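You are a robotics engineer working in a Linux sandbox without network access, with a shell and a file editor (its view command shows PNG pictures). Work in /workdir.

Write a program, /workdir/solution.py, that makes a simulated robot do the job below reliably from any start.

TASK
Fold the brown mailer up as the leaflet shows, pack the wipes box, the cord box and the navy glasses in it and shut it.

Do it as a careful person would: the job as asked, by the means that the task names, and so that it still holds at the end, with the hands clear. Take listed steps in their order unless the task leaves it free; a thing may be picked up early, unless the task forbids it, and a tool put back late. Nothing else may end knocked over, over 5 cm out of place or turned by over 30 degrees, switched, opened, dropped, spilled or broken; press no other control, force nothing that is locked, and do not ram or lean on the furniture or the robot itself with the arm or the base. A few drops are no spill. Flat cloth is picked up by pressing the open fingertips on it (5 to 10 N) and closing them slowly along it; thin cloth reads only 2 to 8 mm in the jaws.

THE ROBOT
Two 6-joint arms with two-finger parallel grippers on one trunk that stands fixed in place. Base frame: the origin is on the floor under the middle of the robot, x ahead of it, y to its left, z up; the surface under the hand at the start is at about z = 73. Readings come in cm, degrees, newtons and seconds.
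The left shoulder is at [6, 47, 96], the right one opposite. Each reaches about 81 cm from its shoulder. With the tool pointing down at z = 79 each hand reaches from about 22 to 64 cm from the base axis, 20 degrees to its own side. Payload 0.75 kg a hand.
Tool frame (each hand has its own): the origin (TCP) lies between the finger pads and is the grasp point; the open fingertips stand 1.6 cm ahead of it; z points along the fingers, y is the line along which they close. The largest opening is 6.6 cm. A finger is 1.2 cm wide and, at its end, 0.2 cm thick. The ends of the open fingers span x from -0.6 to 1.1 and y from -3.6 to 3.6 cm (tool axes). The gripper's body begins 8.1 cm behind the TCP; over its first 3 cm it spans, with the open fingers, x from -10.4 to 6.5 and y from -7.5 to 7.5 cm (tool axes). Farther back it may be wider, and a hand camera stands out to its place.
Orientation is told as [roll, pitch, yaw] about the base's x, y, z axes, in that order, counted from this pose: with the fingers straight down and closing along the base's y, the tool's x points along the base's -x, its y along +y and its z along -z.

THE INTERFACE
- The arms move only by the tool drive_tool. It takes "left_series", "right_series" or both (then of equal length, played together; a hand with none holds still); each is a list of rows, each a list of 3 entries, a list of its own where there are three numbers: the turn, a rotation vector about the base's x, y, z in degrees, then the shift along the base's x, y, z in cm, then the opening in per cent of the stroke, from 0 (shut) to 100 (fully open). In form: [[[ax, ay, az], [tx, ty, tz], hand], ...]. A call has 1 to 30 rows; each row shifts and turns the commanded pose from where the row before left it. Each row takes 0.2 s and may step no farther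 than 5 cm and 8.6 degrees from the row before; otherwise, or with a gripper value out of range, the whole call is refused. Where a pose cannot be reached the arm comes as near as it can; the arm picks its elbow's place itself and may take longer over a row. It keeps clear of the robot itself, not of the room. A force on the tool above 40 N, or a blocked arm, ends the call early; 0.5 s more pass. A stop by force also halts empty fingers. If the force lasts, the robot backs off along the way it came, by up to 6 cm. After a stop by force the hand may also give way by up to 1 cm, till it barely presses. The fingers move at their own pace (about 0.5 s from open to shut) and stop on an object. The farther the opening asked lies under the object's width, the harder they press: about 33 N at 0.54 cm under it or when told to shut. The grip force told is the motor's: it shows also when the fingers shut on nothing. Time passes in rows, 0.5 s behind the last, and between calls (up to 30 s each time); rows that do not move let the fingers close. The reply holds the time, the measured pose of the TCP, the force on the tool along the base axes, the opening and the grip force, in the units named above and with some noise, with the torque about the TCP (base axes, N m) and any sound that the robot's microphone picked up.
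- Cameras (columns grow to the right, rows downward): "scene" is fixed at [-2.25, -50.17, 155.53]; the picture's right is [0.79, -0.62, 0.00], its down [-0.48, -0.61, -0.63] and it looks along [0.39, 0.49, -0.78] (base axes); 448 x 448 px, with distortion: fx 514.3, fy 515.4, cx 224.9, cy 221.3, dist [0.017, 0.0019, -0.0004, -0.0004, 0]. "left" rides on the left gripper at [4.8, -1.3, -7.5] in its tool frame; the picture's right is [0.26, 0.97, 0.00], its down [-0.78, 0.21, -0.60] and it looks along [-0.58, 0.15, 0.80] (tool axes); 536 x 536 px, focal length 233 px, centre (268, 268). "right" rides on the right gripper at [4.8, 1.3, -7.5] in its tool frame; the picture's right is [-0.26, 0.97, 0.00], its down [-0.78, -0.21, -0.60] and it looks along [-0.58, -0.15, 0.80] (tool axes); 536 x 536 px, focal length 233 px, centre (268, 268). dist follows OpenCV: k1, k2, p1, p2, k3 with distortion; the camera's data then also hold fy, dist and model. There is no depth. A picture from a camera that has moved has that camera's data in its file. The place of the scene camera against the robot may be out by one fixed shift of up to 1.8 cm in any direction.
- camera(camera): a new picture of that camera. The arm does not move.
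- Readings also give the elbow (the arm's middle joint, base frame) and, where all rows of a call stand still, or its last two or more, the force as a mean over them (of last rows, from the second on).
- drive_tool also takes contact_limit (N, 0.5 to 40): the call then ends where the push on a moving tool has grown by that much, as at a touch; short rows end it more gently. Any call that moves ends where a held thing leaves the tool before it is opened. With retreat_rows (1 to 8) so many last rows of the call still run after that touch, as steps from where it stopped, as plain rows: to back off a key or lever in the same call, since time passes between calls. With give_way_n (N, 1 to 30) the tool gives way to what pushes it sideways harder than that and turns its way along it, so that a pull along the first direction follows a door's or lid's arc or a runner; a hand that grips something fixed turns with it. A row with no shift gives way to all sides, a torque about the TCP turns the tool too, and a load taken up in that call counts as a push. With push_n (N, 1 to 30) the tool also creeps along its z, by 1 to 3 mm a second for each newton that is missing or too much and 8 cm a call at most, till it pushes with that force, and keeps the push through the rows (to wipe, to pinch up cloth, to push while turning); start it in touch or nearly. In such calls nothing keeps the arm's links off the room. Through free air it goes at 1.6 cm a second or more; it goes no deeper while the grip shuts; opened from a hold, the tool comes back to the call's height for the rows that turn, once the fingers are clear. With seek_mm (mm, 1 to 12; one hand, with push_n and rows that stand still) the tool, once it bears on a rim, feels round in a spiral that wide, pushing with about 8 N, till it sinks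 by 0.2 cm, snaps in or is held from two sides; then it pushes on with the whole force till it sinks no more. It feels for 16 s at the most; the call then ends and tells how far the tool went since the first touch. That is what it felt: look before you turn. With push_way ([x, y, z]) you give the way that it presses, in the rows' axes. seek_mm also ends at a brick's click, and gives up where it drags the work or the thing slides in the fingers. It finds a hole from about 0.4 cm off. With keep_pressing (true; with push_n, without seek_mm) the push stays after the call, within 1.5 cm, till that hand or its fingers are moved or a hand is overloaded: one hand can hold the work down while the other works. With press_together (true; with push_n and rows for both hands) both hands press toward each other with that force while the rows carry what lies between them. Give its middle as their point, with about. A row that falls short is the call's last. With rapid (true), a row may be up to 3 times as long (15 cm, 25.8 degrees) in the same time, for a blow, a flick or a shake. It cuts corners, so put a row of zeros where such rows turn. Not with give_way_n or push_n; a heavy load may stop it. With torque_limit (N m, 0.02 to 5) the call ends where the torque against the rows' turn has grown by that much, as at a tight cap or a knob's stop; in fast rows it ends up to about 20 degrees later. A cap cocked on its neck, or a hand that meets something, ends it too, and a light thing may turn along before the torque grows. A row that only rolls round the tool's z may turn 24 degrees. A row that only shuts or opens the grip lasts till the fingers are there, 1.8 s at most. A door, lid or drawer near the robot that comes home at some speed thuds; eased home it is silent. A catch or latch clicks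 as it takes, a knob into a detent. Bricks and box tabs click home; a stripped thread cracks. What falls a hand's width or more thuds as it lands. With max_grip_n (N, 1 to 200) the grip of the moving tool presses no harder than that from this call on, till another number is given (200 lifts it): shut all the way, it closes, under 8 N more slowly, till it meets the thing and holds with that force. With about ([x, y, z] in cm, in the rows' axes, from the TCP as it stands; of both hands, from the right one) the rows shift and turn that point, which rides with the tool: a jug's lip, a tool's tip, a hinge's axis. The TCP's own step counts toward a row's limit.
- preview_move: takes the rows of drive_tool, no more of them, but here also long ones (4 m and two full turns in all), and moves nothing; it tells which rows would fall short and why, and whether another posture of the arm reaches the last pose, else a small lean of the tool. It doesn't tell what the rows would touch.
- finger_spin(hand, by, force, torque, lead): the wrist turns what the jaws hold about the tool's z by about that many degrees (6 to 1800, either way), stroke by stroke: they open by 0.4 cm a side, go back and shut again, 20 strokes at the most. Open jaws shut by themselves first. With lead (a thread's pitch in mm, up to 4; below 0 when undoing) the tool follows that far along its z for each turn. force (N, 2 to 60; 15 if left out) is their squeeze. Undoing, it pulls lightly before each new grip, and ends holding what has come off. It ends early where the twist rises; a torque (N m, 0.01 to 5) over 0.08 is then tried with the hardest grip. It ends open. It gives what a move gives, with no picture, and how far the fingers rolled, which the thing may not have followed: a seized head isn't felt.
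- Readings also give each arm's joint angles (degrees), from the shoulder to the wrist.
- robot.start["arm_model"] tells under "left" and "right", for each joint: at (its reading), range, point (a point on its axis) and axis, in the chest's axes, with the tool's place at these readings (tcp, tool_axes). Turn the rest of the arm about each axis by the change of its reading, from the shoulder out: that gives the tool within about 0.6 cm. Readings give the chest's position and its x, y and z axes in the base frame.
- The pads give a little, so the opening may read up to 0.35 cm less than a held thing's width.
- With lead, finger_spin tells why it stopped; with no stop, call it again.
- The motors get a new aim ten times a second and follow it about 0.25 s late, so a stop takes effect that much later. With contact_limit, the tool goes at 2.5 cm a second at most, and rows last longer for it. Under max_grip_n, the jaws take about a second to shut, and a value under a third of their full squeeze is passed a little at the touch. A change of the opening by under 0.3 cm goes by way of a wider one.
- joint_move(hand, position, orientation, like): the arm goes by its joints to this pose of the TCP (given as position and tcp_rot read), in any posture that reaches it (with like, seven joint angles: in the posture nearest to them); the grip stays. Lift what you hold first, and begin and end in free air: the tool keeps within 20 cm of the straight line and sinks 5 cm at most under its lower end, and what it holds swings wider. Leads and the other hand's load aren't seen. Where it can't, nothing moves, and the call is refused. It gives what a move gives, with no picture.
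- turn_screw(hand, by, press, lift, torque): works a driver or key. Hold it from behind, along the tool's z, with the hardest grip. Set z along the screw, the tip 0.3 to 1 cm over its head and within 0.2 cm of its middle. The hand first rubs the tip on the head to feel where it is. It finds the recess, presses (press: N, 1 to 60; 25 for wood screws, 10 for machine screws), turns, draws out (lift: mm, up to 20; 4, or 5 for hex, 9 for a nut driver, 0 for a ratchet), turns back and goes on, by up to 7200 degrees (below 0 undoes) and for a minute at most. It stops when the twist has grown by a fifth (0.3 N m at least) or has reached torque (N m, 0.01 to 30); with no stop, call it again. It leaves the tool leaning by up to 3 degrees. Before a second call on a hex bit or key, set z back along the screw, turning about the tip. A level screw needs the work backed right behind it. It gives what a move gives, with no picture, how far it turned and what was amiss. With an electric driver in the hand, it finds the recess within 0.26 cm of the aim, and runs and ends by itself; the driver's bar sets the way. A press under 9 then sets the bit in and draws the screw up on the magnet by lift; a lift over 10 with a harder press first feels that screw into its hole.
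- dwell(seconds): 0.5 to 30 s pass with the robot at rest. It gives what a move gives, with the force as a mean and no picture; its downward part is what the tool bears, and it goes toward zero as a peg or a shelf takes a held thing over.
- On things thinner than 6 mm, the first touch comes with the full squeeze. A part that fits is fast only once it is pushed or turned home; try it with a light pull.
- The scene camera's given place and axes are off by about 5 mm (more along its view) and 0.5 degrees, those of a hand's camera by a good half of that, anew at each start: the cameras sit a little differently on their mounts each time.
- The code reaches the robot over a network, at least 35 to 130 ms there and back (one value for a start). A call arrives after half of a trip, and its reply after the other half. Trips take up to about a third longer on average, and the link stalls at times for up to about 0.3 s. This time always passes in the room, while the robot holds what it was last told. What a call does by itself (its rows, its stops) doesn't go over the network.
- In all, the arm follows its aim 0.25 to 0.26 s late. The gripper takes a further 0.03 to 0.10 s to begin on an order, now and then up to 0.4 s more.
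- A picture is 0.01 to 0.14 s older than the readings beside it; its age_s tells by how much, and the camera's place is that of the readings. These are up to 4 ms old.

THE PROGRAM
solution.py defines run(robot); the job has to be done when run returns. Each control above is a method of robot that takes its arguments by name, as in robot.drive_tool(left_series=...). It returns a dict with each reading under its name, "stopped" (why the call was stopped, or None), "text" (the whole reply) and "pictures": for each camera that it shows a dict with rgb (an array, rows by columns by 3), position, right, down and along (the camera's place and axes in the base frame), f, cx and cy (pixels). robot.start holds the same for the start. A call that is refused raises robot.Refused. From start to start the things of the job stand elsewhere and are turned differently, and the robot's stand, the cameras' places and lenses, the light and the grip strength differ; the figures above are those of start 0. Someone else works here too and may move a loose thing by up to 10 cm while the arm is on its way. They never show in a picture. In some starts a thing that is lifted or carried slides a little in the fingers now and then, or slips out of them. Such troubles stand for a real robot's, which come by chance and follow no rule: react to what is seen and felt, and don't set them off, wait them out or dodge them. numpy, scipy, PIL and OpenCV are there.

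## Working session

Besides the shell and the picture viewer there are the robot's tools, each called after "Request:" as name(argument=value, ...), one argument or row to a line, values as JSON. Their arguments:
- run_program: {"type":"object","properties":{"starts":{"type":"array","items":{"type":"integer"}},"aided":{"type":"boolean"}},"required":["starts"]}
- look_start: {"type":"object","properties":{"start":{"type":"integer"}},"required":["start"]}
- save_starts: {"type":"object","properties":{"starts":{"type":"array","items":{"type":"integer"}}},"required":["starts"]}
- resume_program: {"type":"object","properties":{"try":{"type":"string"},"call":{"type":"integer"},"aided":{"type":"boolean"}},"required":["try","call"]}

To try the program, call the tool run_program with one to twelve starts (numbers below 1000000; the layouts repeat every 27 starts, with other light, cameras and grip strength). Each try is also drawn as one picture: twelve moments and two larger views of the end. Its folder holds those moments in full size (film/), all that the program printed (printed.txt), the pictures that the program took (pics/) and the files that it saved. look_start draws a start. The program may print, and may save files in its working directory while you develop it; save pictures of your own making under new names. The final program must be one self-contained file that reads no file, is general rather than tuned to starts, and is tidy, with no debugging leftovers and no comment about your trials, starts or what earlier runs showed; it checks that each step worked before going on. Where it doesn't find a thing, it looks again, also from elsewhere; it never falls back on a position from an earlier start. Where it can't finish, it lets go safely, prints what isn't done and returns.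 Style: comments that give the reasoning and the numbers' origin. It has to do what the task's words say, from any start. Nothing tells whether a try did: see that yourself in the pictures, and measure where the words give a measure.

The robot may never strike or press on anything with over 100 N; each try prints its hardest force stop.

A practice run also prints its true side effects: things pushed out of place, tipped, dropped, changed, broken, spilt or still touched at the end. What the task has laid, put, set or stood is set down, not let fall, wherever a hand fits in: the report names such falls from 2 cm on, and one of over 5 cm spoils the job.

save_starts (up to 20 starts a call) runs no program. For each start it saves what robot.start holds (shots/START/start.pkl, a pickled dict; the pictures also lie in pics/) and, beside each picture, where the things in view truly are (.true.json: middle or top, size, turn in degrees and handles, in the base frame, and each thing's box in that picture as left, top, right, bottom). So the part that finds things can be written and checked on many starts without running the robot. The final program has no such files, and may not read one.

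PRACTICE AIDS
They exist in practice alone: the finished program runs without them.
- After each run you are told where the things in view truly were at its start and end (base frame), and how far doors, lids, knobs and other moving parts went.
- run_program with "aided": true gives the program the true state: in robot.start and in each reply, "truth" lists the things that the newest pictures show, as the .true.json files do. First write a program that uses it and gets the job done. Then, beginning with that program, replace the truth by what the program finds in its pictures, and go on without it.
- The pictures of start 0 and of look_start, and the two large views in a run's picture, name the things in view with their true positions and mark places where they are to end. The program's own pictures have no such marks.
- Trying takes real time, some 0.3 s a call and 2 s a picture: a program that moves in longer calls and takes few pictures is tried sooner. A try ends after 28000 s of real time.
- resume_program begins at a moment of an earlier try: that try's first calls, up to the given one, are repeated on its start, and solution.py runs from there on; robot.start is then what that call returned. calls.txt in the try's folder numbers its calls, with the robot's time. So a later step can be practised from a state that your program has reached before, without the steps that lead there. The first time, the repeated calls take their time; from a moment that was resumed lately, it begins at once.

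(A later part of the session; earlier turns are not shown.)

```bash
cd /workdir; ls; wc -l src/*.py dev/wrap.py dev/x5.py dev/v0.py; cat mk; cat src/a_core.py
```

```text
__pycache__
d
dev
mk
out
p
pics
q
runs
shots
solution.py
src
start0
  319 src/a_core.py
  133 src/b_model.py
  206 src/c_1view.py
   93 src/c_3things.py
  494 src/d_job.py
   58 dev/wrap.py
   34 dev/x5.py
   40 dev/v0.py
 1377 total
#!/bin/bash
# mk eNN [RUN_START CALL]
cat src/[a-y]_*.py dev/wrap.py dev/x5.py dev/$1.py > solution.py
if [ -n "$2" ]; then python3 - "$2" "$3" >> solution.py <<'P'
import sys,pickle,glob,base64,zlib
r=(sys.argv[1]+'_*').split('_'); n=int(sys.argv[2])
S=pickle.load(open(glob.glob('runs/%03d_start%s/states.pkl'%(int(r[0]),r[1]))[0],'rb'))
print(f'N0={n}\nSTATE={base64.b64encode(zlib.compress(S[n]))!r}' if n in S else f'N0={n}')
if n not in S: print('NO STATE',sorted(S),file=sys.stderr)
P
fi
python3 -c "compile(open('solution.py').read(),'s','exec')"
import itertools
import re
from collections import namedtuple

import cv2
import numpy as np
from scipy.ndimage import map_coordinates
from scipy.optimize import least_squares
from scipy.spatial.transform import Rotation

# ---------------------------------------------------------------- geometry
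# Lengths are in cm, angles in degrees and forces in newtons throughout.

X, Y, Z = np.eye(3)
LEFT, RIGHT = 1, -1
SIDES = (LEFT, RIGHT)
NAME = {LEFT: "left", RIGHT: "right"}


class Trouble(Exception):
    """A step could not be done; the text says which."""


def vec(*values):
    return np.array(values, float)


def unit(v):
    return np.asarray(v, float) / np.linalg.norm(v)


def sin(angle):
    return np.sin(np.radians(angle))


def cos(angle):
    return np.cos(np.radians(angle))


def atan2(y, x):
    return np.degrees(np.arctan2(y, x))


def wrap(angle, period=360.0):
    return (angle + period / 2) % period - period / 2


def rot_x(a):
    c, s = cos(a), sin(a)
    return np.array([[1, 0, 0], [0, c, -s], [0, s, c]])


def rot_y(a):
    c, s = cos(a), sin(a)
    return np.array([[c, 0, s], [0, 1, 0], [-s, 0, c]])


def rot_z(a):
    c, s = cos(a), sin(a)
    return np.array([[c, -s, 0], [s, c, 0], [0, 0, 1]])


def turn(rotation_vector):
    return Rotation.from_rotvec(rotation_vector, degrees=True).as_matrix()


def turn_of(matrix):
    return Rotation.from_matrix(matrix).as_rotvec(degrees=True)


def tool_axes(along, x_hint):
    """The tool's axes with the fingers along a direction and x as near to a hint as can be."""
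    z = unit(along)
    x = unit(x_hint - z * (x_hint @ z))
    return np.column_stack([x, np.cross(z, x), z])


# ---------------------------------------------------------------- the arms
# Link lengths and joint ranges are those of robot.start["arm_model"].

ELBOW = vec(5.955, 0, 30)
FOREARM, HAND = 30.0, 19.97
TIP = 1.6                       # the fingertips stand this far ahead of the TCP
STROKE = 6.6
FLANGE = np.array([[0, 0, 1.0], [0, 1, 0], [-1, 0, 0]])
JOINT_LOW, JOINT_HIGH = vec(-175, -104, 2, -175, -105, -175), vec(175, 70, 178, 175, 126, 175)
# The joints are springs with friction. Measured as command minus reading: degrees lost to
# friction, degrees of sag per N m of weight, and degrees given per N m from outside.
FRICTION = vec(0.29, 0.62, 0.52, 0.07, 0.11, 0.29)
SAG = vec(0, -0.11, -0.24, -1.2, -0.6, -0.8)
GIVE = vec(0.6, 0.22, 0.25, 0.72, 0.72, 1.0)

# A hand's goal: the point between the fingertips, the tool's axes, the opening, the force to exert.
Pose = namedtuple("Pose", "tip axes gap push", defaults=(np.zeros(3),))


def shoulder(side):
    return vec(6, 47 * side, 96)


def chain(side, q):
    """TCP, tool axes, and a point and the axis of each joint, at the joint angles q."""
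    waist = rot_z(q[0])
    upper = waist @ rot_y(q[1])
    fore = upper @ rot_y(q[2] - 90)
    rolled = fore @ rot_x(q[3])
    hand = rolled @ rot_y(q[4]) @ rot_x(q[5])
    root = shoulder(side)
    elbow = root + upper @ ELBOW
    wrist = elbow + fore[:, 0] * FOREARM
    points = np.array([root, root, elbow, wrist, wrist, wrist])
    axes = np.array([Z, waist[:, 1], waist[:, 1], fore[:, 0], rolled[:, 1], hand[:, 0]])
    return wrist + hand[:, 0] * HAND, hand @ FLANGE, points, axes


def solve_joints(side, tcp, axes, near=None):
    """The joint angles for a pose: with the wrist bent down, or the way that is nearer to `near`."""
    reach = tcp - axes[:, 2] * HAND - shoulder(side)
    upper, bend = np.linalg.norm(ELBOW), atan2(ELBOW[0], ELBOW[2])
    span = min(np.linalg.norm(reach), upper + FOREARM - 1e-6)
    lift = np.degrees(np.arccos((upper ** 2 + span ** 2 - FOREARM ** 2) / (2 * upper * span)))
    inner = np.degrees(np.arccos((upper ** 2 + FOREARM ** 2 - span ** 2) / (2 * upper * FOREARM)))
    arm = vec(atan2(reach[1], reach[0]), atan2(np.hypot(*reach[:2]), reach[2]) - lift - bend,
              180 - inner + bend)
    w = (rot_z(arm[0]) @ rot_y(arm[1] + arm[2] - 90)).T @ axes @ FLANGE.T
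    wrist = vec(atan2(w[1, 0], -w[2, 0]), atan2(np.hypot(w[1, 0], w[2, 0]), w[0, 0]),
                atan2(w[0, 1], w[0, 2]))
    flipped = wrap(wrist * vec(1, -1, 1) + vec(180, 0, 180))
    if near is not None and abs(flipped - near[3:]).sum() < abs(wrist - near[3:]).sum():
        wrist = flipped
    return np.r_[arm, wrist]


def hand_parts(side, pose):
    """The hand as convex pieces, each by its corners: fingers, rail, motor block, camera, wrist."""
    def block(x, y, z):
        return np.array(list(itertools.product(x, y, z)), float)

    half = pose.gap / 2
    # Distance behind the tip, half width and thickness of a finger, as the cameras show them.
    finger = np.vstack([block((-width, width), (half, half + thickness), (-back,))
                        for back, width, thickness in ((0, 0.55, 0.2), (4, 1.7, 2.1), (6.6, 2.7, 2.85), (9.3, 2.8, 2.85))])
    parts = (finger, finger * (1, -1, 1), block((-3, 3), (-7.5, 7.5), (-9.5, -13.6)),
             block((-10.8, -3), (-2.1, 2.1), (-10.6, -16.1)),
             block((3, 6.6), vec(-0.9, 0.9) - 1.3 * side, (-8.7, -11.1)), block((-3.2, 3), (-3, 3), (-13.6, -23.6)))
    return [part @ pose.axes.T + pose.tip for part in parts]


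def hand_points(side, pose):
    """Points on the hand, about a centimetre apart."""
    share = np.linspace(0, 1, 8)[:, None, None, None]
    return np.vstack([(part[:, None] * share + part * (1 - share))[:, *np.triu_indices(len(part), 1)].reshape(-1, 3)
                      for part in hand_parts(side, pose)])


class Arm:
    """Turns true poses into the commands that bring a soft, slightly miscounted arm there."""

    def __init__(self, side, reading):
        self.side, self.name = side, NAME[side]
        self.miscount = np.zeros(6)     # true joint angles minus read ones
        self.askew = np.zeros(6)        # turn and shift of the camera on its mount
        self.grey = np.full(3, 140.0)   # the bare table's colour to that camera
        self.drag = np.zeros(6)         # which way each joint last moved, from -1 to 1
        self.read(reading)
        self.goal = self.pose()
        self.resume()

    def read(self, reading):
        angles = np.delete(reading[self.name + "_joint angles"], 2).astype(float)
        angles[[0, 3, 5]] *= -self.side
        self.read_tcp = vec(*reading[self.name + "_position"])
        self.read_axes = Rotation.from_euler(
            "xyz", reading[self.name + "_tcp_rot"], degrees=True).as_matrix() @ np.diag([-1, 1, -1])
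        self.joints = solve_joints(self.side, self.read_tcp, self.read_axes, angles)
        self.opening = reading[self.name + "_opening"]
        self.force = vec(*reading.get(self.name + "_mean force", reading[self.name + "_wrist_force"]))

    def pose(self):
        """Where the hand truly is."""
        tcp, axes = chain(self.side, self.joints + self.miscount)[:2]
        return Pose(tcp + axes[:, 2] * TIP, axes, self.opening)

    def is_free(self):
        """In free air a hand comes within 0.6 cm of its goal and reads under 5 N."""
        return np.linalg.norm(self.pose().tip - self.goal.tip) < 0.9 and np.linalg.norm(self.force) < 7

    def resume(self, push=np.zeros(3)):
        """Plan on from where the hand is, exerting that force."""
        self.goal = self.pose()._replace(gap=self.goal.gap, push=push)
        self.planned = self.joints
        self.command = self.command_for(self.joints, push)

    def joints_for(self, pose, near=None):
        tcp = pose.tip - pose.axes[:, 2] * TIP
        return solve_joints(self.side, tcp, pose.axes, near) - self.miscount

    def slack(self, pose):
        """How many degrees the joints keep from their ends, and the wrist from its dead point."""
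        q = self.joints_for(pose)
        return min((q - JOINT_LOW).min(), (JOINT_HIGH - q).min(), q[2] - 14, q[4] - 14)

    def command_for(self, q, push):
        tcp, axes, points, pivots = chain(self.side, q)
        # Weight (N), centre and last carrying joint of the upper arm, the forearm and the hand.
        links = ((7.7, points[1] + 0.75 * (points[2] - points[1]), 1),
                 (7.3, points[2] + pivots[3] * 18.8, 2), (7.0, points[3] + axes @ vec(-2.2, 0, 9.8), 5))
        weight = sum((np.cross(centre - points, -load * Z) * pivots).sum(1) * (np.arange(6) <= last)
                     for load, centre, last in links) / 100
        outside = (np.cross(tcp + axes[:, 2] * TIP - points, push) * pivots).sum(1) / 100
        return chain(self.side, q + SAG * weight + FRICTION * self.drag + GIVE * outside)[:2]

    def step(self, pose):
        """The turn and shift of the command that take the hand on to a pose close by."""
        q = self.joints_for(pose, self.planned)
        self.drag = np.clip(self.drag + (q - self.planned) / 0.06, -1, 1)
        before, self.command = self.command, self.command_for(q, pose.push)
        self.planned, self.goal = q, pose
        return turn_of(self.command[1] @ before[1].T), self.command[0] - before[0]

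    def between(self, a, b, share):
        """A pose on the straight way from a to b.

        Wide turns follow the joints, which keeps the wrist clear of its dead point.
        """
        spin = turn_of(b.axes @ a.axes.T)
        axes = turn(spin * share) @ a.axes
        if self.swing(a, b) > 30:
            first, last = self.joints_for(a), self.joints_for(b)
            axes = chain(self.side, first + (last - first) * share + self.miscount)[1]
        return Pose(a.tip + (b.tip - a.tip) * share, axes, a.gap + (b.gap - a.gap) * share,
                    a.push + (b.push - a.push) * share)

    def swing(self, a, b):
        """How far the joint that turns most has to turn from a to b."""
        return abs(self.joints_for(b) - self.joints_for(a)).max()


class Rig:
    """Both arms, moved together along lists of poses."""

    def __init__(self, robot):
        self.robot = robot
        self.arms = {side: Arm(side, robot.start) for side in SIDES}
        self.clicks = 0
        self.carrying = False

    def move(self, paths, pace=3.0, turn_pace=7.0, rest=0, free=False, **options):
        """Follow paths {side: poses} in step, at `pace` cm a row. False if the robot stopped short.

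        With free, the hands end in free air, and their readings correct the planning.
        """
        paths = {side: [self.arms[side].goal, *([path] if isinstance(path, Pose) else path)]
                 for side, path in paths.items()}
        stages = []
        for index in range(1, max(map(len, paths.values()))):
            legs = {side: (path + path[-1:] * index)[index - 1:index + 1] for side, path in paths.items()}
            count = int(max(max(np.linalg.norm(b.tip - a.tip) / pace, np.linalg.norm(b.push - a.push) / 8,
                                self.arms[side].swing(a, b) / turn_pace)
                            for side, (a, b) in legs.items())) + 1
            stages += [{side: self.arms[side].between(a, b, k / count) for side, (a, b) in legs.items()}
                       for k in range(1, count + 1)]
        stages += stages[-1:] * rest
        while stages:
            stages = self.play(stages, options)
        if stages is None:
            return False
        if free:
            if not all(self.arms[side].is_free() for side in paths):
                return False
            for side in paths:
                self.arms[side].resume()
        return True

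    def play(self, stages, options):
        """Send as many stages as fit in one call. Gives those that remain, None if the way is barred."""
        rows, owners = {side: [] for side in stages[0]}, []
        for number, stage in enumerate(stages, 1):
            steps = {side: self.arms[side].step(pose) for side, pose in stage.items()}
            # A row may hold 8.6 degrees and 5 cm at the most, and a call 30 rows.
            parts = int(max(max(np.linalg.norm(spin) / 8.4, np.linalg.norm(shift) / 4.8)
                            for spin, shift in steps.values())) + 1
            for side, (spin, shift) in steps.items():
                opening = float(np.clip(stage[side].gap / STROKE * 100, 0, 100))
                rows[side] += [[(spin / parts).tolist(), (shift / parts).tolist(), opening]] * parts
            owners += [number] * parts
            if len(owners) > 26:
                break
        reply = self.robot.drive_tool(**{NAME[side] + "_series": rows[side] for side in rows}, **options)
        self.clicks += reply["text"].count("click")
        still = {side: (arm.read_tcp, arm.read_axes) for side, arm in self.arms.items()
                 if all(np.linalg.norm(row[1]) < 0.01 for row in rows.get(side, ()))}
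        for arm in self.arms.values():
            arm.read(reply)
        # A stop resets the commands of both hands, a pose out of reach that of the one.
        goals = {side: arm.goal for side, arm in self.arms.items()}
        reset = [arm for arm in self.arms.values()
                 if reply["stopped"] or arm.name + " hand out of reach" in reply["text"]]
        for arm in reset:
            arm.resume(-arm.force)
            arm.command = still.get(arm.side, arm.command)
        # Card that gives way between the fingers is taken for a lost load: both hands then go on.
        slid = re.search(r"stopped in row (\d+).*held thing left", reply["text"])
        if slid and not self.carrying:
            number = owners[min(int(slid[1]), len(owners)) - 1]
            return [{**goals, **stage} for stage in stages[min(number, len(stages) - 1):]]
        return None if reset else stages[owners[-1]:]

    def place(self, paths, within=0.1, **options):
        """Move through free air, and correct until the readings agree with the last poses."""
        ends = {side: path if isinstance(path, Pose) else path[-1] for side, path in paths.items()}
        for _ in range(3):
            if not self.move(paths, free=True, **options):
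                return False
            paths = {side: end for side, end in ends.items()
                     if np.linalg.norm(self.arms[side].pose().tip - end.tip) > within}
            if not paths:
                break
        return True
```

```bash
cd /workdir; cat src/b_model.py
```

```text
# ---------------------------------------------------------------- the mailer
# Its own axes: u toward the lid, v to the left, z up, from the middle of the base on the table.
# The outlines were measured on pictures of the flat blank.

TABLE = 73.0
CARD = 0.3
HALF_DEPTH, HALF_WIDTH = 5.15, 9.83     # the base's creases
WALL = 6.3                              # from a wall's foot crease to its top
EAR_CREASE, WING_CREASE, TUCK_CREASE = 9.48, 8.7, 21.41
SIDE_END = 22.9                         # the free edge of an inner wall

# A panel hangs on its parent by a crease that lies `at` from the middle in the direction `out`.
Panel = namedtuple("Panel", "parent out at outline")


def cut_blank():
    def box(u0, u1, v):
        return np.array([(u0, -v), (u1, -v), (u1, v), (u0, v)], float)

    panels = {
        "base": Panel(None, X, 0, box(-HALF_DEPTH, HALF_DEPTH, HALF_WIDTH)),
        "front": Panel("base", -X, HALF_DEPTH, box(-11.47, -HALF_DEPTH, EAR_CREASE)),
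        "back": Panel("base", X, HALF_DEPTH, box(HALF_DEPTH, 11.45, EAR_CREASE)),
        "lid": Panel("back", X, 11.45, box(11.45, TUCK_CREASE, WING_CREASE)),
        "tuck": Panel("lid", X, TUCK_CREASE, np.array([
            (TUCK_CREASE, -8.25), (25.3, -8.25), (26.55, -7.7), (27.08, -6.3),
            (27.08, 6.3), (26.55, 7.7), (25.3, 8.25), (TUCK_CREASE, 8.25)])),
    }
    ear = np.array([(5.45, EAR_CREASE), (11.25, EAR_CREASE), (11.12, 11.7), (9.68, 14.25), (5.45, 14.25)])
    for side in SIDES:
        for name, parent, at, outline in (
                ("back ear", "back", EAR_CREASE, ear),
                ("front ear", "front", EAR_CREASE, ear[::-1] * (-1, 1)),
                ("outer", "base", HALF_WIDTH, [(-5.28, HALF_WIDTH), (5.28, HALF_WIDTH), (5.28, 16.12), (-5.28, 16.12)]),
                ("top", ("outer", side), 16.12, [(-4.85, 16.12), (4.85, 16.12), (4.85, 16.82), (-4.85, 16.82)]),
                ("inner", ("top", side), 16.82, [(-4.85, 16.82), (4.85, 16.82), (4.58, SIDE_END), (-4.58, SIDE_END)]),
                ("wing", "lid", WING_CREASE, [(11.7, WING_CREASE), (20.8, WING_CREASE), (18.83, 14.07),
                                              (15.95, 14.07), (13.9, 12.67), (12.35, 10.85)])):
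            panels[name, side] = Panel(parent, Y * side, at, (np.array(outline) * (1, side))[::side])
    return panels


PANELS = cut_blank()
SLABS = {name: np.array([(*corner, z) for corner in panel.outline for z in (0, CARD)]) for name, panel in PANELS.items()}
CREASES = [name for name in PANELS if name != "base"]


def beyond(name, points):
    """How far points of the flat blank lie outside a panel; below zero within it."""
    outline = PANELS[name].outline
    edges = np.roll(outline, -1, 0) - outline
    normals = edges[:, ::-1] * (1, -1) / np.linalg.norm(edges, axis=1)[:, None]
    return (points[..., :2] @ normals.T - (outline * normals).sum(1)).max(-1)


def strip(side):
    """The three panels that are rolled into a side wall."""
    return ("outer", side), ("top", side), ("inner", side)


class Mailer:
    """Where the mailer lies, and how far each crease is folded."""

    def __init__(self, x, y, yaw, angles=None):
        self.centre, self.yaw, self.axes = vec(x, y, TABLE), yaw, rot_z(yaw)
        self.angles = {**dict.fromkeys(CREASES, 0.0), **(angles or {})}

    def folded(self, angles):
        return Mailer(*self.centre[:2], self.yaw, {**self.angles, **angles})

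    def frames(self):
        """For each panel, the turn and shift that take it from the flat blank to its place."""
        frames = {"base": (self.axes, self.centre)}
        for name in CREASES:
            panel = PANELS[name]
            angle = self.angles[name]
            fold = rot_y(-angle * panel.out[0]) if panel.out[0] else rot_x(angle * panel.out[1])
            pivot = panel.out * panel.at + Z * CARD / 2
            axes, origin = frames[panel.parent]
            frames[name] = axes @ fold, origin + axes @ (pivot - fold @ pivot)
        return frames

    def point(self, panel, u, v, z=CARD / 2):
        """Where a point of the flat blank now is, in the mailer's own axes."""
        axes, origin = self.frames()[panel]
        return (axes @ vec(u, v, z) + origin - self.centre) @ self.axes

    def corners(self):
        """For each panel, the corners of both its faces."""
        return [SLABS[name] @ axes.T + origin for name, (axes, origin) in self.frames().items()]

    def distance(self, points):
        """How near the nearest of the points comes to the card."""
        nearest = np.inf
        for name, (axes, origin) in self.frames().items():
            flat = (points - origin) @ axes
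            nearest = min(nearest, np.hypot(np.maximum(beyond(name, flat), 0), flat[:, 2] - CARD / 2).min())
        return nearest - CARD / 2

    def pose(self, side, point, axes, gap=0.0, push=(0, 0, 0), spot=(0, 0, 0)):
        """A hand's pose from the mailer's axes, given for the left hand and mirrored for the right.

        `spot` is the part of the hand that is to be at the point, from between the fingertips.
        """
        mirror = np.diag([1.0, side, 1.0])
        frame = self.axes @ mirror
        return Pose(self.centre + frame @ (vec(*point) - axes @ vec(*spot)), frame @ axes @ mirror,
                    gap, frame @ vec(*push))

    def on(self, side, panel, point, axes, gap=0.0, push=(0, 0, 0)):
        """The same for a hand that rides on a panel: point and axes are those on the flat blank."""
        fold = self.axes.T @ self.frames()[panel][0]
        return self.pose(side, self.point(panel, *point), fold @ axes, gap, push)


def aim(heading, dip, roll=0.0):
    """Tool axes with the fingers toward a heading, dipped below the level, closing on the level.

    The camera is then under the hand and its motor block on top; `roll` turns about the fingers.
    """
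    return rot_z(heading) @ rot_y(dip) @ FLANGE @ rot_z(roll)


# ---------------------------------------------------------------- the things to pack

Thing = namedtuple("Thing", "name size")
WIPES = Thing("wipes box", (7.5, 5.0, 1.6))
CORD = Thing("cord box", (7.0, 4.5, 1.6))
GLASSES = Thing("navy glasses", (13.7, 4.7, 2.7))
THINGS = (WIPES, CORD, GLASSES)
Place = namedtuple("Place", "foot yaw")
```

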